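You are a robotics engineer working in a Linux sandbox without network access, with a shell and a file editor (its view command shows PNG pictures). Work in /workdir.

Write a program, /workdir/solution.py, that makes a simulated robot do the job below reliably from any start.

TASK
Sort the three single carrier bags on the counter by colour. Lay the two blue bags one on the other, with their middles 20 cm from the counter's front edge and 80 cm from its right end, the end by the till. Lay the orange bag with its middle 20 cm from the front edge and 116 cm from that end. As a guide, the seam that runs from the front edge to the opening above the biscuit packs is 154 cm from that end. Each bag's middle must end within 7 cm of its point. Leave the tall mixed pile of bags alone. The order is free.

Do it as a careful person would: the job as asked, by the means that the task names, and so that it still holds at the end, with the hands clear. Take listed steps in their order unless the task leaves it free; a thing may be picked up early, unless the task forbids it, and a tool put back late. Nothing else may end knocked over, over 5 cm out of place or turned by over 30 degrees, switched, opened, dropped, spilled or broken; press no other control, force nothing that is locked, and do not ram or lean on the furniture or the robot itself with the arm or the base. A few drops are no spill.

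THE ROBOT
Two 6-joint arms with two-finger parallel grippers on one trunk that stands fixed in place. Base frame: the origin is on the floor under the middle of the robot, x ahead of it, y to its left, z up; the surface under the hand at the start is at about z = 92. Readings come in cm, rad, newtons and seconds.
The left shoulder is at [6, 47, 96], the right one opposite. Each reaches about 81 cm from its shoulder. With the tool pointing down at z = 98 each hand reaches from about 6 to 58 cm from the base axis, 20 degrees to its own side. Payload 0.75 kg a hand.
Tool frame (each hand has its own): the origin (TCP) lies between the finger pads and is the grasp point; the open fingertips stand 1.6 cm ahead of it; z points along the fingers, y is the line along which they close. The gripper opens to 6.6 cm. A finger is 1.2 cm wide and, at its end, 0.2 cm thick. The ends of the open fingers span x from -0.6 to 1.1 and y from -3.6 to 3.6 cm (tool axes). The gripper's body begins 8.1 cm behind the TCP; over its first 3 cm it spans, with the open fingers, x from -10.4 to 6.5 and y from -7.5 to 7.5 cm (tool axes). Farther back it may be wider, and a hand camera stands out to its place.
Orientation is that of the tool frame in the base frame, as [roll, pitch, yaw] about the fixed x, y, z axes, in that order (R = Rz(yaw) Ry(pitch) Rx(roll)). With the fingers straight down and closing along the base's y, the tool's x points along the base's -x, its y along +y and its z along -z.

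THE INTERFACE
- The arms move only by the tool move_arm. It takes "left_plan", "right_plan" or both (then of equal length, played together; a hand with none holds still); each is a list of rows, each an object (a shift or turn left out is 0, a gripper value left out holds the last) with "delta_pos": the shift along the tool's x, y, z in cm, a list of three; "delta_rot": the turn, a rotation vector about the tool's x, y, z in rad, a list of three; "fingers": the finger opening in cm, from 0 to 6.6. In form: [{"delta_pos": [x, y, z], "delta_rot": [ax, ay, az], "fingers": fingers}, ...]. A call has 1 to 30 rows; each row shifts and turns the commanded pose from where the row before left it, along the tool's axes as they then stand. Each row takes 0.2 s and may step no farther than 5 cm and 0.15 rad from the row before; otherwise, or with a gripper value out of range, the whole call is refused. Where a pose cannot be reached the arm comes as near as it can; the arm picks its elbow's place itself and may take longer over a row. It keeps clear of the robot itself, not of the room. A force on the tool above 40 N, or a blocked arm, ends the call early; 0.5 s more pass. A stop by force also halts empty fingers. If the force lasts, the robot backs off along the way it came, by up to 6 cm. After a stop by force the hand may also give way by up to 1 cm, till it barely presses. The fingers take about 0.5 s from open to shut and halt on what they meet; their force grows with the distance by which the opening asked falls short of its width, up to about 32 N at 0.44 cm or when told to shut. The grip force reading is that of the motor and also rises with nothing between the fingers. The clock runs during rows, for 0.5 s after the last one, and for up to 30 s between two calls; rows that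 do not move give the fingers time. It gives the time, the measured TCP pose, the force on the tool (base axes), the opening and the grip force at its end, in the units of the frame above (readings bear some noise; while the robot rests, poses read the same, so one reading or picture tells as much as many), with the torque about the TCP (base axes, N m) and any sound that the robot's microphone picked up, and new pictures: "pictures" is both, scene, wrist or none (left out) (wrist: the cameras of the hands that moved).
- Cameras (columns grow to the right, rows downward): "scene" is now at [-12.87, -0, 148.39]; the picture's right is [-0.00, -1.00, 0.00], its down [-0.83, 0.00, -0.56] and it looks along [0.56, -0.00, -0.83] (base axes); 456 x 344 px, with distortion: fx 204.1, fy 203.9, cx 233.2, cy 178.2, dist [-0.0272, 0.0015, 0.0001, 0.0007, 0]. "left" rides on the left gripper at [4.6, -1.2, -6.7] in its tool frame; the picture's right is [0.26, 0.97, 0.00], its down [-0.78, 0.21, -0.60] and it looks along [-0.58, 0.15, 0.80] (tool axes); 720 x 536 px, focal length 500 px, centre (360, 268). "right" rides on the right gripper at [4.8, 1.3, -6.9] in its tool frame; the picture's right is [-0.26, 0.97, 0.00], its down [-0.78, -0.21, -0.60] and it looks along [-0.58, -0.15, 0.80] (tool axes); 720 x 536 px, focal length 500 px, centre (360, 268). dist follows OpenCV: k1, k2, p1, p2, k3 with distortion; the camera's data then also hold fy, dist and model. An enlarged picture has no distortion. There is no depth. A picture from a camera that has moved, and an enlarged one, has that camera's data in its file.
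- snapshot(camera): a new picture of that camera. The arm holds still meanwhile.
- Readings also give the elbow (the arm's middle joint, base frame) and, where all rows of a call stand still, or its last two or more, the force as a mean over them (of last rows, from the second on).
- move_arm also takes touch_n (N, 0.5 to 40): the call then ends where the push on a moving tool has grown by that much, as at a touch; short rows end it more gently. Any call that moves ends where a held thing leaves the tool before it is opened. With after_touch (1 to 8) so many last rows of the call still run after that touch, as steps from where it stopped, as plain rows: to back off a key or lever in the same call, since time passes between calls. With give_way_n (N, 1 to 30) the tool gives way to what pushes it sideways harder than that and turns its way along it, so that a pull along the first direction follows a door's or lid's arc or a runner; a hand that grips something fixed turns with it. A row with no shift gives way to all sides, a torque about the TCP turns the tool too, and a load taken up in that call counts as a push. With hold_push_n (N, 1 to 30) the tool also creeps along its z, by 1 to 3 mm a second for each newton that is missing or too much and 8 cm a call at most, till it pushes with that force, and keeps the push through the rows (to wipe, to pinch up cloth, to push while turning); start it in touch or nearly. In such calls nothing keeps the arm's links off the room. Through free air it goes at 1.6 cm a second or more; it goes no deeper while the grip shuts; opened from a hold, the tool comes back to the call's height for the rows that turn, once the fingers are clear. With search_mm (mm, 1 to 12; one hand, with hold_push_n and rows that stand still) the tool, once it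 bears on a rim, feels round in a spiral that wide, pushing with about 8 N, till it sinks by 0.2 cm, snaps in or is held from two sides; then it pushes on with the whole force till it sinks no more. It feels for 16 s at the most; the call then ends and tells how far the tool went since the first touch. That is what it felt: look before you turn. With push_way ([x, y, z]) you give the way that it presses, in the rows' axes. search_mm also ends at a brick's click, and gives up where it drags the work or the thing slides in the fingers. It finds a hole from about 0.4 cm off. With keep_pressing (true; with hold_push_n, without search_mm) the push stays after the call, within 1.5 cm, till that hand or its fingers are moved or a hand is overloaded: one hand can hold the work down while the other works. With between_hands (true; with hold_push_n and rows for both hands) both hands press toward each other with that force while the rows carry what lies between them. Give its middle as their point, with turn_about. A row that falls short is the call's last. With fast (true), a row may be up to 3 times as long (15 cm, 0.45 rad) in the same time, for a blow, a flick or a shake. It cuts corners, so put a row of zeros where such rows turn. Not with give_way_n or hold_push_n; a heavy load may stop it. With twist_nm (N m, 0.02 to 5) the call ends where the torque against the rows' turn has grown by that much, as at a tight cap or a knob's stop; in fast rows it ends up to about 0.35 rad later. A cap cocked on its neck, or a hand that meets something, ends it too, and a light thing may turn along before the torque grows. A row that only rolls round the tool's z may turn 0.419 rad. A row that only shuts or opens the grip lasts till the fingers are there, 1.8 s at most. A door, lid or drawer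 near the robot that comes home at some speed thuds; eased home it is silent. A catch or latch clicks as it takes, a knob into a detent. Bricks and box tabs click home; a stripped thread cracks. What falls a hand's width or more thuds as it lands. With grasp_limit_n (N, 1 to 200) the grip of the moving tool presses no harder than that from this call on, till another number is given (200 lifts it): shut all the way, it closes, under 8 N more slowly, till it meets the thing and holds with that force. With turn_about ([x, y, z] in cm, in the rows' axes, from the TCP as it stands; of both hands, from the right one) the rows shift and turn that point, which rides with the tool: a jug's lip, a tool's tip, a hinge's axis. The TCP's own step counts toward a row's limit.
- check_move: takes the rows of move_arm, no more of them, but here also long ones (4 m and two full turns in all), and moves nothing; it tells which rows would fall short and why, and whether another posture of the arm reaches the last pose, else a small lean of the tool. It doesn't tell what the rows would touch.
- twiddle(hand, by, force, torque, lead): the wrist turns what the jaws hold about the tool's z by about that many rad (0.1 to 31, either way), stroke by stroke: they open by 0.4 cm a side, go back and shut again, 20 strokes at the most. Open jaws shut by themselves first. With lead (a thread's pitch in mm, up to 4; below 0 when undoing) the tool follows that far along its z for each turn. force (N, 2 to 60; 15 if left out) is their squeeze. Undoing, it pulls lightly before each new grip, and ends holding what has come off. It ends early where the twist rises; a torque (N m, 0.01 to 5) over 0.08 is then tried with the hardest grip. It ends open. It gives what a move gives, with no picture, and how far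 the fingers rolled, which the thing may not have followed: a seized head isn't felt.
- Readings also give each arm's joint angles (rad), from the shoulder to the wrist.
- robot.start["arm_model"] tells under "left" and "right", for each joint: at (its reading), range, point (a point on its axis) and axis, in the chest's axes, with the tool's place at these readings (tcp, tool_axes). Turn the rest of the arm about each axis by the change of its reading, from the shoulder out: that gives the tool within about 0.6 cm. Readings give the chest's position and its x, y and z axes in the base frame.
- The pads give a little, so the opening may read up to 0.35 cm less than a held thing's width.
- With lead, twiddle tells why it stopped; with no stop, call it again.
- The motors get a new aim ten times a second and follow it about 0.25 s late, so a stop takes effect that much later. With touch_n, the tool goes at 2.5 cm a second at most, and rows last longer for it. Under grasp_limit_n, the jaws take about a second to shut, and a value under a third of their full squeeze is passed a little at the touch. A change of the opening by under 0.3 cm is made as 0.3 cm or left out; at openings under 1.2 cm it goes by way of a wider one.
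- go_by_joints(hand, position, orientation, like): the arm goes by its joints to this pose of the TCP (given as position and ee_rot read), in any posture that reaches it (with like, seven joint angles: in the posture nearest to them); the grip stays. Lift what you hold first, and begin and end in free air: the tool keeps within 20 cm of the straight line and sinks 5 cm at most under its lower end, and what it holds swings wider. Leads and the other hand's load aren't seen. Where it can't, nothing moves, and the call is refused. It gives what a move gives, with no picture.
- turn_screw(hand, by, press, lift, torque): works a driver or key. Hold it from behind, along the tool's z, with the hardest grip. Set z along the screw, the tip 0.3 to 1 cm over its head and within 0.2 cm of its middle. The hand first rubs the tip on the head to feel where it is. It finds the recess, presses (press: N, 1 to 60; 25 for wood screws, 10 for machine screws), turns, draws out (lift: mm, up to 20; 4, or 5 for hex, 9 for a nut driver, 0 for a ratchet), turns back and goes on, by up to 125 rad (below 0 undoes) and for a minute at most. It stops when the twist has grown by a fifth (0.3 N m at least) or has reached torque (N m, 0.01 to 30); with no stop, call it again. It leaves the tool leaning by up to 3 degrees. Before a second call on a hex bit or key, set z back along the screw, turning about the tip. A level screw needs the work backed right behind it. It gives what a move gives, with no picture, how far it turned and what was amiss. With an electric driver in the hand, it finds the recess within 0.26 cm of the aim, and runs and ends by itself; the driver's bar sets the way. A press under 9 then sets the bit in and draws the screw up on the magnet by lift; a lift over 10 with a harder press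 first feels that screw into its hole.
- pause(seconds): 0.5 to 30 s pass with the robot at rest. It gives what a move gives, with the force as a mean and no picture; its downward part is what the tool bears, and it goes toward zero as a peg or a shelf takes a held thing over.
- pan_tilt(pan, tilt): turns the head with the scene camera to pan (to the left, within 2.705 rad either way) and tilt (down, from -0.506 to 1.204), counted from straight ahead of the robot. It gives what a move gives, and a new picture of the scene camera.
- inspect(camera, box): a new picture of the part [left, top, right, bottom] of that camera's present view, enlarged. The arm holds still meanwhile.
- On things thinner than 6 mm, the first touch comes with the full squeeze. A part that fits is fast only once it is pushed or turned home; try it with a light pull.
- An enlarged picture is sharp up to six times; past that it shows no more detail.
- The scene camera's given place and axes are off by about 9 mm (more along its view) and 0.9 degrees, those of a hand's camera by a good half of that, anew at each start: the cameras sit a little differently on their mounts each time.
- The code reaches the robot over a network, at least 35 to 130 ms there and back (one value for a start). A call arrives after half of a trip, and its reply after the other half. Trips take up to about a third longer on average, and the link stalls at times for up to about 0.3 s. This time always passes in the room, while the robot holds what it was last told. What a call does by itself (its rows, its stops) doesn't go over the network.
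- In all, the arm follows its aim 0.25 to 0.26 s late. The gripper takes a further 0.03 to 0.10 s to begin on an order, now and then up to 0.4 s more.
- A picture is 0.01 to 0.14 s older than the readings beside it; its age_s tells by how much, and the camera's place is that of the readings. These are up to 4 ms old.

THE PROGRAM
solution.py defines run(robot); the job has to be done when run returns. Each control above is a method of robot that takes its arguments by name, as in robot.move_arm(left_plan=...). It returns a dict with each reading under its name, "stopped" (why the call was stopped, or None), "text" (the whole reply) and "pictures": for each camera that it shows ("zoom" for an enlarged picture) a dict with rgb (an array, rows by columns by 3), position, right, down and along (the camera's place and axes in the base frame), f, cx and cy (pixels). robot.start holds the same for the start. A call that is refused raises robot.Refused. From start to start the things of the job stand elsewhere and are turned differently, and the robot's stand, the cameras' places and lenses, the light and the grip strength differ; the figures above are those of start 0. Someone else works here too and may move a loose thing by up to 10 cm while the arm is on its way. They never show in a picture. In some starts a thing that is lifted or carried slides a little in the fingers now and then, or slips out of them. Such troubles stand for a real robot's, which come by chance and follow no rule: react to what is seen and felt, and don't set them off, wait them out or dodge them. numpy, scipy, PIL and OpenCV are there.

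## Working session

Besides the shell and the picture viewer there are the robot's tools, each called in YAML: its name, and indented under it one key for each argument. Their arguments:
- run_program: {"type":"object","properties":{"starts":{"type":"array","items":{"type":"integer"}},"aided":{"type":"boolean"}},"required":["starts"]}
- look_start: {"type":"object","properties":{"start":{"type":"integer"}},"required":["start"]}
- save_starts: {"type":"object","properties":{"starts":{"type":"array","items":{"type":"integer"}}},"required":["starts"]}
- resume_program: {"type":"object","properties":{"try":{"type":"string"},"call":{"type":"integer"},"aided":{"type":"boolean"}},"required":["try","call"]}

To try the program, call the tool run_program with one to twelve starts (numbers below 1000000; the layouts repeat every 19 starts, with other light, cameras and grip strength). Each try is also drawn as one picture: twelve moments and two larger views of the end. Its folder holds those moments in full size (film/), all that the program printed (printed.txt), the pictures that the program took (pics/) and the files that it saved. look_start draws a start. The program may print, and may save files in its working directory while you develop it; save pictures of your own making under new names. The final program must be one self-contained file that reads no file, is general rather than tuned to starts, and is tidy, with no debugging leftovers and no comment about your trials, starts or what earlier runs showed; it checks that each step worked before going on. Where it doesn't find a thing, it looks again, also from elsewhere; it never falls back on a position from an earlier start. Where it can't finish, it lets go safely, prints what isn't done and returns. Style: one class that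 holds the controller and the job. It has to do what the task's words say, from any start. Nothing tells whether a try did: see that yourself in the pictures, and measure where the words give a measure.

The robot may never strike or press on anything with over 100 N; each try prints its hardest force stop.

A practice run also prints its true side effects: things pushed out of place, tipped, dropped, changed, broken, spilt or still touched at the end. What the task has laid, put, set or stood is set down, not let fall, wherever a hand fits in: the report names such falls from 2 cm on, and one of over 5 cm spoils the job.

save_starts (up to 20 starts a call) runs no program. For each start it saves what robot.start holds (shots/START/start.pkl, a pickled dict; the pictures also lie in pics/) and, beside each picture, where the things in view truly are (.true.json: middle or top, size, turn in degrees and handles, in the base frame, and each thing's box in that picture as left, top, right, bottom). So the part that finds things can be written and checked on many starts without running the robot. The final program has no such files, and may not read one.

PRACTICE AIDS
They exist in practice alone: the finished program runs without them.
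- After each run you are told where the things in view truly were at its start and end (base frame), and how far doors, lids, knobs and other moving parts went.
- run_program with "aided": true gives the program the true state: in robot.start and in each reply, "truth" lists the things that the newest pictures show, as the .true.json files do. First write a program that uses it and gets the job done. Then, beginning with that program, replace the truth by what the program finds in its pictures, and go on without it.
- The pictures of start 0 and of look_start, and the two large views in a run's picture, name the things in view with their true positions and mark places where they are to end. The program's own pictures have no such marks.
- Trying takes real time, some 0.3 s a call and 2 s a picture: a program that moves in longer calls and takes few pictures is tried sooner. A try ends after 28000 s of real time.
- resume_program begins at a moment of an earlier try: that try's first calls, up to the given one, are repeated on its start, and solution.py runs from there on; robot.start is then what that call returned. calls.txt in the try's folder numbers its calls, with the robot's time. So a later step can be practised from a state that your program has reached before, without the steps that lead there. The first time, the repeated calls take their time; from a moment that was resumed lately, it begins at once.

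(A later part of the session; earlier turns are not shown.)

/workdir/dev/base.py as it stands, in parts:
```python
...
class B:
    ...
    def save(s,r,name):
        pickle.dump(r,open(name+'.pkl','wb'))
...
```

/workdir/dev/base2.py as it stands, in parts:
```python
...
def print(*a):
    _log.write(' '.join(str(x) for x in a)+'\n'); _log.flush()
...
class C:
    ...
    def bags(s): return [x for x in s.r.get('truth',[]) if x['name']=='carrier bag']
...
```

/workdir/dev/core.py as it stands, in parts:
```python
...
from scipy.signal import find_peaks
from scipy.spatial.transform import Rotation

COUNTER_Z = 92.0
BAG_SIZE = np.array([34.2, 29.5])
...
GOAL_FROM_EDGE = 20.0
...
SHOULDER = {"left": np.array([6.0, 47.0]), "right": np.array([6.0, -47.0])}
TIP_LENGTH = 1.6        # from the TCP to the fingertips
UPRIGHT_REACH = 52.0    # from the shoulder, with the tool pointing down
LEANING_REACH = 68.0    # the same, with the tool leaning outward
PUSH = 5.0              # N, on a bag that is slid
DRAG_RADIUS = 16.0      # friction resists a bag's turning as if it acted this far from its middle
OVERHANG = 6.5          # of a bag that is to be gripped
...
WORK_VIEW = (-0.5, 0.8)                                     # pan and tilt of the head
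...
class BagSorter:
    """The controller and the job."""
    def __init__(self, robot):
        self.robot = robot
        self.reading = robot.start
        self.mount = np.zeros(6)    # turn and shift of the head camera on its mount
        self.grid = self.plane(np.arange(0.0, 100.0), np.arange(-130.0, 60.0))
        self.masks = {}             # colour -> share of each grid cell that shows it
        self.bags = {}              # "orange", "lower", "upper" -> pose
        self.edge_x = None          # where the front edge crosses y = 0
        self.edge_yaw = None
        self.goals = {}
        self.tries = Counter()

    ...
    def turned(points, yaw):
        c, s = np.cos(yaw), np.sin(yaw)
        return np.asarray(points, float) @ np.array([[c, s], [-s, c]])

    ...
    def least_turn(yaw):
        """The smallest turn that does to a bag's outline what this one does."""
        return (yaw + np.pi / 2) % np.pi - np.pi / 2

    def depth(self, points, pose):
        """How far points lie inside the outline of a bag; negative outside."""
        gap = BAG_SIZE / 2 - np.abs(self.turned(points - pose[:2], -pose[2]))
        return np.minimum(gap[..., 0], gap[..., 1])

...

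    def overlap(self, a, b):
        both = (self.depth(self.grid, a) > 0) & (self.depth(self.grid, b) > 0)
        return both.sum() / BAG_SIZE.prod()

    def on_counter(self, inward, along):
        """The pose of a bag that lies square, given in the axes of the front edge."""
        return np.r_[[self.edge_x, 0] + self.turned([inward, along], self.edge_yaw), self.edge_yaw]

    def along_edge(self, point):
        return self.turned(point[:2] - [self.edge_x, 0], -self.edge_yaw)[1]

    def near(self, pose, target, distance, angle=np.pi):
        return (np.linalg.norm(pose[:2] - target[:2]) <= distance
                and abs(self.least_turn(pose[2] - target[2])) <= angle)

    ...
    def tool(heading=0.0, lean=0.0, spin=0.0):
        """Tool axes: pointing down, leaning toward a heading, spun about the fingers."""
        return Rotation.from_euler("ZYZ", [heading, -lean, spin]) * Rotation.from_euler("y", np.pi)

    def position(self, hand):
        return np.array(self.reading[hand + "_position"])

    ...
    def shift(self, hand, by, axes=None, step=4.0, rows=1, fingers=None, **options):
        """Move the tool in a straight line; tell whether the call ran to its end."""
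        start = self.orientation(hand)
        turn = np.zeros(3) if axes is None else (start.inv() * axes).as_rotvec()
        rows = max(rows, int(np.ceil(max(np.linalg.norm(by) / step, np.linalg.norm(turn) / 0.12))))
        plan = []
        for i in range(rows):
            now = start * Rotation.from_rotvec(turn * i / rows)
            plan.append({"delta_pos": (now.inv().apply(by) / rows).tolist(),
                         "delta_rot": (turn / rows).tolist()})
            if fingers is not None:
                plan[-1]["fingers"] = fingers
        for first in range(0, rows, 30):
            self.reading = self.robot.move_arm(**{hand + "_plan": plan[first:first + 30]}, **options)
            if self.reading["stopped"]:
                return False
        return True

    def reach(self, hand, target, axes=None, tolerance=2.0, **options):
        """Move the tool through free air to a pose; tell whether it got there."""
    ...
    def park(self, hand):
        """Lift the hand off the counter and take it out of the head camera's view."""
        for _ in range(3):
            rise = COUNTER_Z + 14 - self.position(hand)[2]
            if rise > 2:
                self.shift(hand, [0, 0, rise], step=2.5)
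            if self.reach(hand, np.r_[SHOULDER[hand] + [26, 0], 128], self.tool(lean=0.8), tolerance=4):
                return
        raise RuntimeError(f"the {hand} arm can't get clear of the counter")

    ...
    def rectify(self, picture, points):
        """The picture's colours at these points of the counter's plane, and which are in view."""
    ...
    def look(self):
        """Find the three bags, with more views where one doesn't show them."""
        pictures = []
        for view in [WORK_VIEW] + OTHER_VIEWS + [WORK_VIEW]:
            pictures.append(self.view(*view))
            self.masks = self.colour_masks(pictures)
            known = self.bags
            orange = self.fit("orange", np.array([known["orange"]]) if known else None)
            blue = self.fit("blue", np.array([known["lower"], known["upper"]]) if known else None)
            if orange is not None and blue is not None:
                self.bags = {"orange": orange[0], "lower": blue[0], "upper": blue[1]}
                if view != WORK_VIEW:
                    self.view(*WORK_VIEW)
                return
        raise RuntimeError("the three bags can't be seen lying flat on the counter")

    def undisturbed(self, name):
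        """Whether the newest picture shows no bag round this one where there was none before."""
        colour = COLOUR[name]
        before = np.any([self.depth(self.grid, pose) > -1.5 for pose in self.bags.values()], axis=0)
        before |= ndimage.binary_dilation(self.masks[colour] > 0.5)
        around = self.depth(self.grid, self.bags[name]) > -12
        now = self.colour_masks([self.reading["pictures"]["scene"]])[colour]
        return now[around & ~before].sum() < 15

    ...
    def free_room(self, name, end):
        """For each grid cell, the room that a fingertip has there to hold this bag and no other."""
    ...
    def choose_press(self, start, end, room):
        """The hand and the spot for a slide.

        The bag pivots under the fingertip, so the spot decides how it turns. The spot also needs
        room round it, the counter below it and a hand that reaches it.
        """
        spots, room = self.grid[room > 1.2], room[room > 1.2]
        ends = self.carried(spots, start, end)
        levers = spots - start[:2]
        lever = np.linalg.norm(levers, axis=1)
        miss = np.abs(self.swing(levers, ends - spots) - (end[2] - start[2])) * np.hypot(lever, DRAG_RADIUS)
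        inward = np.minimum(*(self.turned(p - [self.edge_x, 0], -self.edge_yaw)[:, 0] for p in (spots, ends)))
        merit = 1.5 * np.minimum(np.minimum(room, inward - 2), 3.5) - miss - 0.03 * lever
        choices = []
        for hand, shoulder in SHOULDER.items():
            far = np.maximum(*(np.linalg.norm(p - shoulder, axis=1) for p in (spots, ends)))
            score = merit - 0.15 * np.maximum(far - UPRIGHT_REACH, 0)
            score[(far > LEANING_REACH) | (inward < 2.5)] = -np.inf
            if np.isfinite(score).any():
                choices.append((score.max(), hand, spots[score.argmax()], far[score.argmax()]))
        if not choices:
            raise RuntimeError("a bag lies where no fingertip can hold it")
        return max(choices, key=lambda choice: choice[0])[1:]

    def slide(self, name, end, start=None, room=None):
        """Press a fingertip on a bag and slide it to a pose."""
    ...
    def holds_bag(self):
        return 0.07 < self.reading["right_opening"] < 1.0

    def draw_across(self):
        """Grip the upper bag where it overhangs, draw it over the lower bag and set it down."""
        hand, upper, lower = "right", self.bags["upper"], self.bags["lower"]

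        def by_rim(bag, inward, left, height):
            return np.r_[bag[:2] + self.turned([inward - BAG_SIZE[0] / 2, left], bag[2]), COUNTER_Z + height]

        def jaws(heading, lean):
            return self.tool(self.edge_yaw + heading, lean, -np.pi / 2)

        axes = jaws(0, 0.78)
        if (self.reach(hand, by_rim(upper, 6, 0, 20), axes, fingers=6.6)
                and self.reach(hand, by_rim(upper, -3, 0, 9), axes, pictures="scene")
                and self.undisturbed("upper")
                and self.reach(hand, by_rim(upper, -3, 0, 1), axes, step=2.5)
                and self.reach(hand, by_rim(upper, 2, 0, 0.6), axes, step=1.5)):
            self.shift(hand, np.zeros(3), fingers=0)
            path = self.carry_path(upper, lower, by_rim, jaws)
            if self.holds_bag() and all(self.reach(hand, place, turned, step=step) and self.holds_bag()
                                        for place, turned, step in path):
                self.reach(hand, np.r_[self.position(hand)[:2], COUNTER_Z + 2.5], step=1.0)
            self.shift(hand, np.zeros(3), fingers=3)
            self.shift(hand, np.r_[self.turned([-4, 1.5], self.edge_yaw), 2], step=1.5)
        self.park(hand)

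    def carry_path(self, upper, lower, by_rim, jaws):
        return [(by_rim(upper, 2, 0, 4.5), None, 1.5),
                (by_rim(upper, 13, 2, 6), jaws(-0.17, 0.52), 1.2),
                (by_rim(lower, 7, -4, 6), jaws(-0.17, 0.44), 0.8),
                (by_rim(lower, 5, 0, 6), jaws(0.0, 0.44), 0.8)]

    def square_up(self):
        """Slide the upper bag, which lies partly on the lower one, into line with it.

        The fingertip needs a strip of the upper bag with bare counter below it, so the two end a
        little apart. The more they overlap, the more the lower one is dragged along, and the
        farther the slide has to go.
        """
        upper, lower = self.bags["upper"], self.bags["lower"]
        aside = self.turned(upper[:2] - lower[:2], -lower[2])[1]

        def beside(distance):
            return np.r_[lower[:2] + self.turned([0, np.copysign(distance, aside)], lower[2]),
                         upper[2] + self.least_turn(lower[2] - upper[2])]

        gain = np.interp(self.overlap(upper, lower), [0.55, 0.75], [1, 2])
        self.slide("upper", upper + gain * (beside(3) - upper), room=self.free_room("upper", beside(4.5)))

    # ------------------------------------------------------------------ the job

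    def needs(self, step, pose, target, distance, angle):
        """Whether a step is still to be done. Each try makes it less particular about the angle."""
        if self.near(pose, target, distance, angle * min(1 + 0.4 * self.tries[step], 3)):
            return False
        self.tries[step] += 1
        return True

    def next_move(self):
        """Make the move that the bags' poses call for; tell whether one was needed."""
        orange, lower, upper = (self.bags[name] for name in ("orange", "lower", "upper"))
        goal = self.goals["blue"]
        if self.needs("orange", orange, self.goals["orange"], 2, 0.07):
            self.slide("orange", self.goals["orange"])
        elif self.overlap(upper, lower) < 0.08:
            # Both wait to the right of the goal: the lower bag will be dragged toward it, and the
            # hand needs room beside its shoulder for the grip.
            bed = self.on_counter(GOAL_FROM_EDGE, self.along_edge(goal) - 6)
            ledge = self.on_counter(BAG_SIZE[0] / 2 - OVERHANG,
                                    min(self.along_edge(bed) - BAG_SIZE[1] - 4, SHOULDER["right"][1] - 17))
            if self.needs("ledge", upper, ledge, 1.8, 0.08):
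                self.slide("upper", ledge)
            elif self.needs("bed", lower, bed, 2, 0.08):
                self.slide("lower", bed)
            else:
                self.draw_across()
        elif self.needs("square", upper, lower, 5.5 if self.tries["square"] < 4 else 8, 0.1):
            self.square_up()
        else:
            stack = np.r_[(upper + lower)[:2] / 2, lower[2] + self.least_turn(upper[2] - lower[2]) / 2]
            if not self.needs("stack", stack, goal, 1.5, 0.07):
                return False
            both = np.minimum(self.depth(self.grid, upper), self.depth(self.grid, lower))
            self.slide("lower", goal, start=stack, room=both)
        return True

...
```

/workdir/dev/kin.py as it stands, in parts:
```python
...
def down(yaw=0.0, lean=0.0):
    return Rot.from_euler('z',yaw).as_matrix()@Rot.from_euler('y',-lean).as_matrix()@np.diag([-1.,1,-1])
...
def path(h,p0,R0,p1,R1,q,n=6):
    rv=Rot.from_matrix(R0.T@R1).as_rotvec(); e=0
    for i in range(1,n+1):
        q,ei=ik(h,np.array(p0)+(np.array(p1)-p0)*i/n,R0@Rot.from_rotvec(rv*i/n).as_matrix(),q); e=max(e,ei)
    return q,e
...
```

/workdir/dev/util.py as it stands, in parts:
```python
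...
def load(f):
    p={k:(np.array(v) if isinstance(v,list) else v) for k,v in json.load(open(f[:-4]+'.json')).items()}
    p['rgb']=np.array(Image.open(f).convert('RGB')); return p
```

```bash
cd /workdir; cat runs/019_start0/log.txt | cut -c1-260
```

```text
LOOK t=6 orange(57.9 7.6 -0) lower(59.3 -27.3 1) upper(41.9 -61.6 1) 
   TRUE (56.4 5.9 0) z92.1/92.1 o1.00 (58.4 -29.1 1) z92.1/92.1 o1.00 (41.4 -64.0 2) z92.1/92.1 o1.00
LOOK t=16 orange(56.5 6.0 -0) lower(58.5 -29.0 1) upper(41.4 -63.9 1) 
   TRUE (56.4 5.9 0) z92.1/92.1 o1.00 (58.4 -29.1 1) z92.1/92.1 o1.00 (41.4 -64.0 2) z92.1/92.1 o1.00
mount [ 0.4  1.  -0.5] [ 0.3  0.6 -0.4] edge 23.0 0.0 {'blue': '(43.0 -30.5 0)', 'orange': '(43.0 5.5 0)'}
SLIDE orange (43.0 5.5 0) []
   press left [43.  6.] far 55 lever [-13.5  -0. ] way [-13.5  -0.5] swing [0.7]
      l [43.1  5.7 94.5] -> [43.2  5.5 94. ] F [1.2, -0.8, 8.3] op 0.0  
   undisturbed True 0.0
      l [29.7  5.  94. ] -> [30.   5.2 93.9] F [9.1, -12.5, 10.6] op 0.0  
LOOK t=36 orange(43.1 5.1 -2) lower(58.4 -29.0 1) upper(41.4 -63.9 2) 
   TRUE (43.0 5.0 -2) z92.1/92.1 o1.00 (58.4 -29.1 1) z92.1/92.1 o1.00 (41.4 -64.0 2) z92.1/92.1 o1.00
SLIDE upper (33.6 -70.0 0) []
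   press right [ 40. -66.] far 39 lever [-1.4 -2.1] way [-7.9 -6. ] swing [-1.6]
      r [ 40.2 -66.2  94.6] -> [ 40.3 -66.2  93.7] F [7.5, -3.1, 17.1] op 0.0  
   undisturbed True 0.0
      r [ 32.5 -72.3  93.7] -> [ 32.6 -72.2  93.7] F [13.2, -8.0, 13.3] op 0.0  
LOOK t=50 orange(43.1 5.1 -2) lower(58.4 -29.0 1) upper(33.4 -69.6 1) 
   TRUE (43.0 5.0 -2) z92.1/92.1 o1.00 (58.4 -29.1 1) z92.1/92.1 o1.00 (33.5 -69.8 1) z91.0/92.2 o1.00
SLIDE lower (43.0 -36.5 0) []
   press right [ 55. -31.] far 52 lever [-3.4 -2. ] way [-15.5  -7.5] swing [-1.]
      r [ 55.2 -30.6  94.7] -> [ 55.4 -30.6  93.8] F [18.9, 7.3, 19.3] op 0.0  
   undisturbed True 0.0
      r [ 39.9 -38.1  93.8] -> [ 40.1 -38.1  93.7] F [15.0, 5.2, 12.1] op 0.0  
LOOK t=64 orange(43.1 5.1 -2) lower(43.2 -36.3 1) upper(33.4 -69.6 1) 
   TRUE (43.0 5.0 -2) z92.1/92.1 o1.00 (43.2 -36.4 1) z92.1/92.1 o1.00 (33.5 -69.8 1) z91.0/92.2 o1.00
DRAW
      r [ 22.3 -69.8 112. ] -> [ 22.  -69.5 112.7] F [-0.8, 3.7, 2.4] op 6.56  
            (43.0 5.0 -2) z92.1/92.1 o1.00 (43.2 -36.4 1) z92.1/92.1 o1.00 (33.5 -69.8 1) z91.0/92.2 o1.00
      r [ 13.3 -69.9 101. ] -> [ 13.6 -70.  101.3] F [-1.0, -1.4, 6.5] op 6.56  
            (43.0 5.0 -2) z92.1/92.1 o1.00 (43.2 -36.4 1) z92.1/92.1 o1.00 (33.5 -69.8 1) z91.0/92.2 o1.00
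   undisturbed True 0.0
      r [ 13.3 -69.9  93. ] -> [ 13.2 -69.9  92.8] F [-1.5, -2.4, 8.8] op 6.56  
            (43.0 5.0 -2) z92.1/92.1 o1.00 (43.2 -36.4 1) z92.1/92.1 o1.00 (33.5 -69.8 1) z91.0/92.2 o1.00
      r [ 18.3 -69.8  92.6] -> [ 17.9 -69.8  92. ] F [-3.2, -13.8, -2.8] op 6.56  
            (43.0 5.0 -2) z92.1/92.1 o1.00 (43.2 -36.4 1) z92.1/92.1 o1.00 (33.5 -69.8 1) z91.0/92.2 o1.00
      r [ 17.9 -69.8  92. ] -> [ 18.  -69.8  92. ] F [-1.4, -11.3, 0.5] op 0.16  
            (43.0 5.0 -2) z92.1/92.1 o1.00 (43.2 -36.4 1) z92.1/92.1 o1.00 (33.1 -69.8 1) z92.1/93.2 o1.00
      r [ 18.3 -69.8  96.5] -> [ 18.4 -69.5  96. ] F [-1.7, 0.5, -11.4] op 0.16  
            (43.0 5.0 -2) z92.1/92.1 o1.00 (43.2 -36.4 1) z92.1/92.1 o1.00 (33.5 -69.7 -0) z92.1/97.3 o1.00
      r [ 29.2 -67.7  98. ] -> [ 28.8 -67.4  98.5] F [-8.5, 8.4, -4.0] op 0.16  
            (43.0 5.0 -2) z92.1/92.1 o1.00 (43.2 -36.4 1) z92.1/92.1 o1.00 (42.4 -69.3 -8) z92.1/99.8 o1.00
      r [ 33.2 -40.4  98. ] -> [ 33.2 -41.   97.6] F [-9.8, -7.3, -6.0] op 0.16  
            (43.0 5.0 -2) z92.1/92.1 o1.00 (43.2 -36.4 1) z92.1/92.1 o1.00 (41.8 -52.3 -55) z92.1/102.7 o1.00
      r [ 31.1 -36.5  98. ] -> [ 31.6 -36.3  97.9] F [10.6, 3.5, -0.9] op 0.16  
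            (43.0 5.0 -2) z92.1/92.1 o1.00 (43.2 -36.4 1) z92.1/92.1 o1.00 (40.9 -46.9 -51) z92.1/102.9 o1.00
      r [ 31.6 -36.3  94.5] -> [ 31.5 -36.2  95.3] F [0.6, 1.2, 8.9] op 0.16  
            (43.0 5.0 -2) z92.1/92.1 o1.00 (43.6 -36.4 2) z92.1/92.1 o1.00 (41.1 -46.6 -50) z92.1/99.7 o1.00
      r [ 31.5 -36.2  95.3] -> [ 31.6 -36.3  95.3] F [0.1, -3.0, -1.3] op 2.96  
            (43.0 5.0 -2) z92.1/92.1 o1.00 (43.6 -36.5 2) z92.1/92.1 o1.00 (41.0 -46.8 -49) z92.1/98.2 o1.00
      r [ 27.6 -34.8  97.3] -> [ 27.7 -34.8  96.7] F [10.6, 7.6, 1.3] op 2.96  
            (43.0 5.0 -2) z92.1/92.1 o1.00 (43.6 -36.4 2) z92.1/92.1 o1.00 (40.5 -46.5 -48) z91.7/92.3 o1.00
      r [ 27.7 -34.8 106. ] -> [ 27.3 -35.  105.3] F [2.4, 1.7, -10.1] op 2.96  
            (43.0 5.0 -2) z92.1/92.1 o1.00 (43.6 -36.4 2) z92.1/92.1 o1.00 (40.5 -46.5 -48) z91.7/92.3 o1.00
      r [ 32. -47. 128.] -> [ 31.5 -47.1 128.6] F [-5.6, 2.9, -16.2] op 2.96  
            (43.0 5.0 -2) z92.1/92.1 o1.00 (43.6 -36.4 2) z92.1/92.1 o1.00 (40.5 -46.5 -48) z91.7/92.3 o1.00
LOOK t=98 orange(43.1 5.1 -2) lower(43.6 -36.3 1) upper(40.6 -46.4 -49) 
   TRUE (43.0 5.0 -2) z92.1/92.1 o1.00 (43.6 -36.4 2) z92.1/92.1 o1.00 (40.5 -46.5 -48) z91.7/92.3 o1.00
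SLIDE upper (44.6 -37.2 16) ['room']
   press right [ 41. -66.] far 57 lever [  0.4 -19.6] way [21.6 21. ] swing [48.1]
      r [ 41.2 -66.5  94.5] -> [ 41.4 -66.7  94. ] F [3.7, -3.0, 14.4] op 0.0  
   undisturbed True 0.0
      r [ 63.  -45.7  94. ] -> [ 63.  -46.2  94. ] F [-22.0, -3.3, 9.6] op 0.0  
      r [ 63.  -46.2 106. ] -> [ 63.3 -45.9 103.7] F [-31.3, -1.8, -13.0] op 0.0  
LOOK t=116 orange(43.1 5.1 -2) lower(45.6 -31.1 28) upper(47.1 -34.7 4) 
   TRUE (43.0 5.0 -2) z92.1/92.1 o1.00 (45.5 -31.2 28) z92.1/92.1 o1.00 (46.8 -34.8 3) z92.1/92.3 o1.00
SLIDE upper (46.8 -32.8 52) ['room']
   press right [ 61. -46.] far 61 lever [ 13.9 -11.3] way [ 3.5 15.9] swing [28.1]
      r [ 60.6 -46.1  94.4] -> [ 60.9 -46.1  94.2] F [2.3, -1.1, 10.7] op 0.0  
   undisturbed True 0.0
      r [ 64.4 -30.2  94.2] -> [ 64.6 -30.6  94.2] F [-19.0, -9.2, 11.2] op 0.0  
      r [ 64.6 -30.6 106. ] -> [ 64.6 -29.9 103.2] F [-30.7, -9.7, -11.4] op 0.0  
LOOK t=131 orange(39.9 10.7 -5) lower(45.4 -26.7 50) upper(47.1 -27.7 34) 
   TRUE (39.8 10.7 -5) z92.1/92.1 o1.00 (45.5 -26.9 49) z92.1/92.1 o1.00 (46.8 -27.9 34) z92.2/92.3 o1.00
SLIDE orange (43.0 5.5 0) []
   press left [34. 13.] far 50 lever [-5.9  2.3] way [ 3.  -5.8] swing [5.6]
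      l [34.  12.7 94.6] -> [34.1 12.6 93.9] F [3.4, -5.4, 14.0] op 0.0  
   undisturbed True 0.0
      l [37.1  6.8 93.9] -> [37.1  7.2 93.9] F [-9.8, 13.6, 11.6] op 0.0  
LOOK t=145 orange(42.8 6.8 5) lower(46.1 -28.7 43) upper(47.7 -30.0 28) 
   TRUE (42.8 6.8 5) z92.1/92.1 o1.00 (46.1 -29.1 42) z92.1/92.1 o1.00 (47.4 -30.1 27) z92.2/92.3 o1.00
SLIDE upper (48.6 -31.8 58) ['room']
   press right [ 62. -37.] far 61 lever [14.3 -7. ] way [2.5 6.3] swing [12.2]
      r [ 61.7 -37.   94.8] -> [ 62.  -37.   94.2] F [11.5, 1.1, 13.8] op 0.0  
   undisturbed True 0.0
      r [ 64.5 -30.6  94.2] -> [ 64.7 -31.1  94.2] F [-19.5, -8.0, 8.1] op 0.0  
      r [ 64.7 -31.1 106. ] -> [ 64.7 -30.6 103.5] F [-31.9, -9.4, -12.8] op 0.0  
LOOK t=159 orange(41.6 9.0 1) lower(47.7 -26.6 54) upper(49.7 -27.6 41) 
   TRUE (41.6 8.9 1) z92.1/92.1 o1.00 (47.8 -26.9 54) z92.1/92.1 o1.00 (49.4 -27.7 40) z92.1/92.3 o1.00
SLIDE orange (43.0 5.5 0) []
   press left [41. 13.] far 52 lever [-0.6  4. ] way [ 1.5 -3.5] swing [-0.8]
      l [41.1 12.8 94.5] -> [41.2 12.6 93.9] F [5.3, -5.7, 15.7] op 0.0  
   undisturbed True 0.0
      l [42.7  9.1 93.9] -> [42.6  9.4 93.9] F [-12.7, 14.8, 7.1] op 0.0  
LOOK t=173 orange(43.2 6.2 4) lower(48.3 -29.0 50) upper(50.3 -30.2 36) 
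   TRUE (43.1 6.2 4) z92.1/92.1 o1.00 (48.5 -29.4 49) z92.1/92.1 o1.00 (50.0 -30.3 36) z92.1/92.3 o1.00
SLIDE upper (50.9 -31.8 64) ['room']
   press right [ 66. -34.] far 64 lever [15.7 -3.8] way [0.6 6. ] swing [10.8]
      r [ 65.6 -34.1  94.5] -> [ 65.8 -34.   94.2] F [8.3, 1.9, 11.0] op 0.0  
   undisturbed True 0.0
      r [ 66.5 -28.   94.2] -> [ 66.6 -28.6  94.3] F [-19.6, -8.3, 8.6] op 0.0  
      r [ 66.6 -28.6 106. ] -> [ 66.5 -28.1 103.5] F [-32.0, -10.3, -11.3] op 0.0  
LOOK t=187 orange(42.3 8.0 -1) lower(48.6 -27.5 63) upper(50.9 -28.2 49) 
   TRUE (42.2 7.8 -1) z92.1/92.1 o1.00 (48.9 -27.8 62) z92.1/92.1 o1.00 (50.6 -28.3 48) z92.1/92.3 o1.00
SLIDE orange (43.0 5.5 0) []
   press left [40. 13.] far 50 lever [-2.3  5. ] way [ 0.7 -2.5] swing [0.5]
      l [40.3 12.9 94.5] -> [40.4 12.7 93.9] F [-0.7, 0.8, 9.6] op 0.0  
   undisturbed True 0.0
      l [41.1 10.2 93.9] -> [41.  10.6 93.9] F [-11.4, 13.8, 7.3] op 0.0  
LOOK t=200 orange(42.9 6.0 -1) lower(49.2 -29.2 63) upper(51.4 -30.0 49) 
   TRUE (42.8 5.8 -1) z92.1/92.1 o1.00 (49.4 -29.6 62) z92.1/92.1 o1.00 (51.1 -30.0 48) z92.1/92.3 o1.00
SLIDE lower (43.0 -30.5 0) ['start', 'room']
   press right [ 52. -46.] far 46 lever [  1.7 -16.4] way [-21.7   4.9] swing [-39.]
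      r [ 52.6 -46.1  94.5] -> [ 52.8 -46.   93.8] F [12.4, -0.7, 14.9] op 0.0  
   undisturbed True 0.0
      r [ 31.1 -41.1  93.8] -> [ 31.4 -41.2  93.8] F [13.9, 0.7, 13.2] op 0.0  
LOOK t=215 orange(42.0 10.1 -9) lower(36.0 -25.0 34) upper(37.8 -26.5 20) 
   TRUE (41.9 10.0 -9) z92.1/92.1 o1.00 (36.3 -25.3 34) z91.5/92.1 o1.00 (37.6 -26.7 20) z92.1/92.3 o1.00
SLIDE orange (43.0 5.5 0) []
   press left [33. 10.] far 51 lever [-9.  -0.1] way [ 1.1 -6. ] swing [9.3]
      l [32.9  9.7 94.5] -> [33.   9.5 93.9] F [6.1, -6.5, 13.8] op 0.0  
   undisturbed True 0.0
      l [34.2  3.4 93.9] -> [34.3  3.8 93.9] F [-7.8, 15.3, 11.1] op 0.0  
LOOK t=230 orange(42.8 6.7 5) lower(36.7 -27.0 24) upper(38.3 -28.8 11) 
   TRUE (42.8 6.6 5) z92.1/92.1 o1.00 (37.1 -27.4 24) z91.8/92.1 o1.00 (38.1 -28.9 10) z92.1/92.3 o1.00
SLIDE lower (43.0 -30.5 0) ['start', 'room']
   press right [ 43. -17.] far 52 lever [ 5.5 10.9] way [ 8.5 -4.7] swing [-16.7]
      r [ 43.  -16.7  94.8] -> [ 43.1 -16.6  93.8] F [5.1, 4.3, 14.5] op 0.0  
   undisturbed True 0.0
      r [ 51.7 -21.4  93.8] -> [ 51.3 -20.8  93.9] F [-19.4, -8.1, 11.5] op 0.0  
      r [ 51.3 -20.8 106. ] -> [ 51.6 -21.  103.9] F [-27.4, -15.2, -12.4] op 0.0  
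LOOK t=244 orange(42.8 6.6 5) lower(43.6 -30.1 16) upper(44.9 -32.1 2) 
   TRUE (42.8 6.6 5) z92.1/92.1 o1.00 (43.9 -30.5 16) z92.1/92.1 o1.00 (44.6 -32.2 2) z92.1/92.3 o1.00
```

```bash
cd /workdir; sed -n 38,56p runs/019_start0/calls.txt | cut -c1-150; cat > dev/k4.py <<'E'
import sys; sys.path.insert(0,'dev')
from kin import *
np.set_printoptions(suppress=True,linewidth=150)
def pose(heading=0.,lean=0.,spin=0.):
    return Rot.from_euler('ZYZ',[heading,-lean,spin],degrees=True).as_matrix()@np.diag([-1.,1,-1])
h='right'; q0=np.array([-1.62,-0.12,0,2.4,0.91,1.11,-0.58])
for lean,hd,x in ((45,0,30),(45,0,35),(45,20,35),(60,0,35),(60,0,40),(60,20,40),(70,0,40),(70,0,45)):
    R=pose(hd,lean,-90); q,e=path(h,np.array([19,-72,96.]),pose(0,45,-90),[x,-68,98],R,q0); out=[]
    y0=-68
    for y in (-60,-52,-44,-36,-28):
        q,e=path(h,np.array([x,y0,98.]),R,[x,y,98],R,q,4); y0=y; out.append('%.1f %s'%(e,q[[0,3,4,5,6]].round(1)))
    print(lean,hd,x,*out)
E
python3 dev/k4.py
```

```text
38 72.5 s move_arm
39 73.7 s move_arm
40 74.9 s move_arm
41 77.5 s move_arm
42 84.1 s move_arm
43 85.7 s move_arm
44 87.7 s move_arm
45 89.1 s move_arm
46 90.9 s move_arm
47 92.4 s move_arm
48 93.8 s move_arm
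49 97.2 s move_arm
50 98.3 s pan_tilt
51 101.3 s move_arm
52 102.7 s move_arm
53 104.5 s move_arm
54 110.3 s move_arm
55 111.9 s move_arm
56 114.5 s move_arm
45 0 30 0.0 [-0.9  2.6  0.9  0.8  0.1] 0.0 [-0.5  2.7  0.6  0.6  0.7] 0.0 [ 0.3  2.7 -0.4  0.6  2.1] 0.0 [ 0.8  2.6 -0.8  0.8  2.9] 1.2 [ 1.   2.4 -0.8  0.9  3.1]
45 0 35 0.0 [-0.7  2.5  0.9  0.7  0.3] 0.0 [-0.3  2.6  0.5  0.5  0.8] 0.0 [ 0.2  2.6 -0.4  0.4  2. ] 0.0 [ 0.6  2.5 -0.8  0.6  2.8] 0.2 [ 0.9  2.3 -0.9  0.8  3.1]
45 20 35 0.0 [-0.8  2.3  0.9  1.  -0.1] 0.0 [-0.6  2.5  0.9  0.8  0.1] 0.0 [-0.1  2.6  0.7  0.5  0.6] 0.0 [ 0.4  2.5 -0.   0.4  1.6] 0.0 [ 0.7  2.4 -0.7  0.4  2.5]
60 0 35 0.0 [-0.8  2.6  1.5  0.7 -0.4] 0.0 [-0.4  2.8  1.6  0.3 -0.2] 0.0 [ 0.3  2.8  1.6 -0.2  0.1] 0.0 [ 0.8  2.7  1.6 -0.6  0.4] 0.0 [ 1.   2.5  1.7 -0.8  0.5]
60 0 40 0.0 [-0.7  2.5  1.6  0.6 -0.4] 0.0 [-0.3  2.6  1.9  0.3 -0.5] 1.4 [ 0.1  2.6  3.1  0.1 -1.5] 4.9 [ 0.3  2.6  3.1  0.1 -1.4] 8.0 [ 0.4  2.4  3.1  0.  -1.3]
60 20 40 0.0 [-0.8  2.4  1.3  1.  -0.5] 0.0 [-0.6  2.5  1.5  0.8 -0.4] 0.0 [-0.2  2.6  1.7  0.4 -0.4] 0.0 [ 0.3  2.6  2.7  0.1 -1.1] 2.6 [ 0.5  2.5  3.1  0.1 -1.4]
70 0 40 0.0 [-0.7  2.6  2.   0.7 -0.8] 0.0 [-0.3  2.7  2.5  0.5 -1.1] 1.7 [ 0.   2.7  3.1  0.4 -1.5] 5.5 [ 0.2  2.7  3.1  0.4 -1.4] 8.9 [ 0.4  2.6  3.1  0.3 -1.3]
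70 0 45 0.0 [-0.6  2.5  2.1  0.7 -0.9] 0.0 [-0.2  2.6  2.7  0.5 -1.2] 1.6 [ 0.   2.6  3.1  0.4 -1.5] 5.0 [ 0.2  2.5  3.1  0.4 -1.4] 8.1 [ 0.4  2.4  3.1  0.3 -1.4]
```

```bash
cd /workdir; python3 - <<'E'
s=open('dev/core.py').read()
def rep(a,b,new):
    global s
    i=s.index(a); j=s.index(b,i); s=s[:i]+new+s[j:]
rep("    def overlap(","    def on_counter(",'''    def shared_room(self, a, b):
        """How far each grid cell lies inside both of two bags."""
        return np.minimum(self.depth(self.grid, a), self.depth(self.grid, b))

''')
rep("    def along_edge(","    def near(",'''    def from_edge(self, points):
        """Points in the axes of the front edge: inward from it, and along it to the left."""
        return self.turned(points - [self.edge_x, 0], -self.edge_yaw)

''')
rep("            rise = COUNTER_Z","            if self.reach(hand, np.r_[SHOULDER",'''            if self.position(hand)[2] < COUNTER_Z + 20:
                self.shift(hand, [0, 0, 7], step=2.5)
''')
rep("    def draw_across(","    # ------------------------------------------------------------------ the job",'''    def draw_across(self):
        """Grip the upper bag where it overhangs, draw a corner over the lower bag and set it down."""
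        hand, upper, lower = "right", self.bags["upper"], self.bags["lower"]

        def by_rim(inward, height):
            return np.r_[upper[:2] + self.turned([inward - BAG_SIZE[0] / 2, 0], upper[2]), COUNTER_Z + height]

        gripping = self.tool(self.edge_yaw, 0.78, -np.pi / 2)
        carrying = self.tool(self.edge_yaw - 0.17, 0.44, -np.pi / 2)
        landing = self.on_counter(1, self.from_edge(lower[:2])[1] - BAG_SIZE[1] / 2 - 4)[:2]
        if (self.reach(hand, by_rim(6, 20), gripping, fingers=6.6)
                and self.reach(hand, by_rim(-3, 9), gripping, pictures="scene")
                and self.undisturbed("upper")
                and self.reach(hand, by_rim(-3, 1), gripping, step=2.5)
                and self.reach(hand, by_rim(2, 0.8), gripping, step=1.5)):
            self.shift(hand, np.zeros(3), fingers=0)
            for place, axes in ((by_rim(2, 4.5), gripping), (by_rim(6, 5.5), carrying),
                                (np.r_[landing, COUNTER_Z + 5.5], carrying)):
                if not (self.holds_bag() and self.reach(hand, place, axes, step=1.0)):
                    break
            if self.holds_bag():
                self.reach(hand, np.r_[self.position(hand)[:2], COUNTER_Z + 2.3], step=1.0)
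            self.shift(hand, np.zeros(3), fingers=3)
            self.shift(hand, np.r_[self.turned([-4, 0], self.edge_yaw), 2], step=1.5)
        self.park(hand)

    def square_up(self):
        """Slide the upper bag, which lies partly on the lower one, fully onto it.

        Once they overlap by much, the lower bag is dragged along. So the upper one is first brought
        into line while they overlap little, and then pushed straight on, past the mark. The two end
        slightly apart, since the fingertip needs a strip that has bare counter below it.
        """
        upper, lower = self.bags["upper"], self.bags["lower"]
        aside = self.turned(upper[:2] - lower[:2], -lower[2])[1]

        def beside(distance):
            return np.r_[lower[:2] + self.turned([0, np.sign(aside) * distance], lower[2]),
                         upper[2] + self.least_turn(lower[2] - upper[2])]

        if self.needs("line", upper, beside(abs(aside)), 2.5, 0.1):
            self.slide("upper", beside(21))
        else:
            past = 1.3 * (min(abs(aside), 11) - 4)
            self.slide("upper", beside(4 - past), room=self.free_room("upper", beside(4.5)))

''')
rep("        elif self.overlap(upper, lower)","        return True\n\n    def report",'''        elif self.shared_room(upper, lower).max() < 1.2:
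            # Both wait to the right of the goal: the lower bag will be dragged toward it, and the
            # hand needs room beside its shoulder for the grip.
            along = self.from_edge(goal[:2])[1] - 7
            bed = self.on_counter(GOAL_FROM_EDGE, along)
            ledge = self.on_counter(BAG_SIZE[0] / 2 - OVERHANG, min(along - BAG_SIZE[1] - 4, SHOULDER["right"][1] - 20))
            if self.needs("ledge", upper, ledge, 1.8, 0.08):
                self.slide("upper", ledge)
            elif self.needs("bed", lower, bed, 2, 0.08):
                self.slide("lower", bed)
            else:
                self.draw_across()
        elif self.needs("square", upper, lower, 5.5 if self.tries["square"] < 6 else 8, 0.1):
            self.square_up()
        else:
            stack = np.r_[(upper + lower)[:2] / 2, lower[2] + self.least_turn(upper[2] - lower[2]) / 2]
            if not self.needs("stack", stack, goal, 1.5, 0.07):
                return False
            self.slide("lower", goal, start=stack, room=self.shared_room(upper, lower))
''')
s=s.replace("inward = np.minimum(*(self.turned(p - [self.edge_x, 0], -self.edge_yaw)[:, 0] for p in (spots, ends)))\n",
"""inward = np.minimum(self.from_edge(spots)[:, 0], self.from_edge(ends)[:, 0])
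        clutter = self.clutter[self.from_edge(self.clutter)[:, 0] > 5]
        clearance = KDTree(clutter).query(np.stack([spots, (spots + ends) / 2, ends]))[0].min(0)
""")
s=s.replace("- miss - 0.03 * lever\n","- miss - 0.03 * lever\n        merit -= np.maximum(HAND_CLEARANCE - clearance, 0)\n")
s=s.replace("from scipy.spatial.transform","from scipy.spatial import KDTree\nfrom scipy.spatial.transform")
s=s.replace("UPRIGHT_REACH = 52.0","UPRIGHT_REACH = 50.0").replace("LEANING_REACH = 68.0","LEANING_REACH = 66.0")
s=s.replace("PUSH = 5.0 ","HAND_CLEARANCE = 20.0   # from the fingertip to things that stand on the counter\nPUSH = 5.0 ")
s=s.replace('''        self.edge_x = None ''','''        self.clutter = None         # grid cells that show other things
        self.edge_x = None ''')
s=s.replace('''                if view != WORK_VIEW:
''','''                self.find_clutter(pictures[0])
                if view != WORK_VIEW:
''')
s=s.replace('''    def undisturbed(''','''    def find_clutter(self, picture):
        """Note what stands out bright from the counter and is not one of the bags."""
        rgb, seen = self.rectify(picture, self.grid)
        grey = ndimage.gaussian_filter(rgb.mean(-1), 0.7)
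        bare = seen & np.all([self.depth(self.grid, pose) < -3 for pose in self.bags.values()], axis=0)
        self.clutter = self.grid[bare & (grey > 1.8 * np.median(grey[bare]))]

    def undisturbed(''')
open('dev/core.py','w').write(s)
E
cat dev/core.py dev/hook.py > solution.py
cat > dev/t2.py <<'E'
import sys,glob,pickle,time; sys.path.insert(0,'dev')
from core import *
from PIL import Image
class R: start={}
ims=[]
for f in sorted(glob.glob('runs/016*/D.pkl')):
    D=pickle.load(open(f,'rb')); P=lambda k:D[k]['pictures']['zoom' if 'z' in k else 'scene']
    s=BagSorter(R); s.view=lambda *a:P('W'); s.look()
    rgb,_=s.rectify(P('W'),s.grid); c=(s.clutter-s.grid[0,0]).astype(int); rgb[c[:,0],c[:,1]]=[255,0,255]
    ims.append(cv2.resize(rgb[::-1,::-1].astype('u1'),None,fx=3,fy=3,interpolation=0))
Image.fromarray(np.vstack([np.hstack(ims[:3]),np.hstack(ims[3:])])).save('m.png')
print(KDTree(np.zeros((0,2))).query(np.zeros((3,2,2)))[0].min(0))
E
python3 dev/t2.py
```

```text
[inf inf]
```

View /workdir/m.png

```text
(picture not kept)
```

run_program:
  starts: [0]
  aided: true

```text
start 0: the program ran to its end; ended at 230 s after 124 calls; force stops 0; side effects: none; picture: runs/020_start0/film.png
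truly, at the start (base frame, cm): carrier bag middle [58.0, 6.0, 92.1], its own corners [[39.4, 20.7, 92.1], [39.4, -8.8, 92.1], [73.4, -8.8, 92.1], [73.4, 20.7, 92.1]], 100% lying open; packing counter top [64.0, -32.5, 92.0], turned -90.0 degrees; carrier bag middle [60.0, -29.0, 92.1], its own corners [[41.1, -14.6, 92.1], [41.6, -44.1, 92.1], [75.6, -43.5, 92.1], [75.1, -14.0, 92.1]], 100% lying open; carrier bag middle [43.0, -64.0, 92.1], its own corners [[24.0, -49.8, 92.1], [24.8, -79.3, 92.1], [58.8, -78.3, 92.1], [58.0, -48.8, 92.1]], 100% lying open; spares drawer middle [34.2, 14.0, 82.8], slid to 0.0 (shut 0.0, open 25.0); stationery drawer middle [34.2, -31.5, 82.8], slid to 0.0 (shut 0.0, open 25.0)
truly, at the end (base frame, cm): carrier bag middle [45.0, 8.6, 92.1], its own corners [[27.0, 24.0, 92.1], [25.9, -5.5, 92.1], [59.9, -6.7, 92.1], [60.9, 22.8, 92.1]], 100% lying open; packing counter top [64.0, -32.5, 92.0], turned -90.0 degrees; carrier bag middle [44.3, -21.2, 92.1], its own corners [[26.2, -5.8, 92.1], [25.3, -35.3, 92.1], [59.3, -36.4, 92.1], [60.2, -6.9, 92.1]], 100% lying open; carrier bag middle [43.9, -26.2, 92.3], its own corners [[25.2, -11.5, 92.3], [25.3, -40.9, 92.1], [59.3, -40.9, 92.2], [59.2, -11.4, 92.3]], 100% lying open
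truly, parts that move: spares drawer slides from 0 (shut) to 250 (open) mm: 0 at the start, 0 to 0 on the way, 0 at the end; stationery drawer slides from 0 (shut) to 250 (open) mm: 0 at the start, 0 to 0 on the way, 0 at the end; cleaning drawer slides from 0 (shut) to 250 (open) mm: 0 at the start, 0 to 0 on the way, 0 at the end
The bags are not sorted: the bags don't come to rest where they belong.
A blue bag was last seen away from its place.
```

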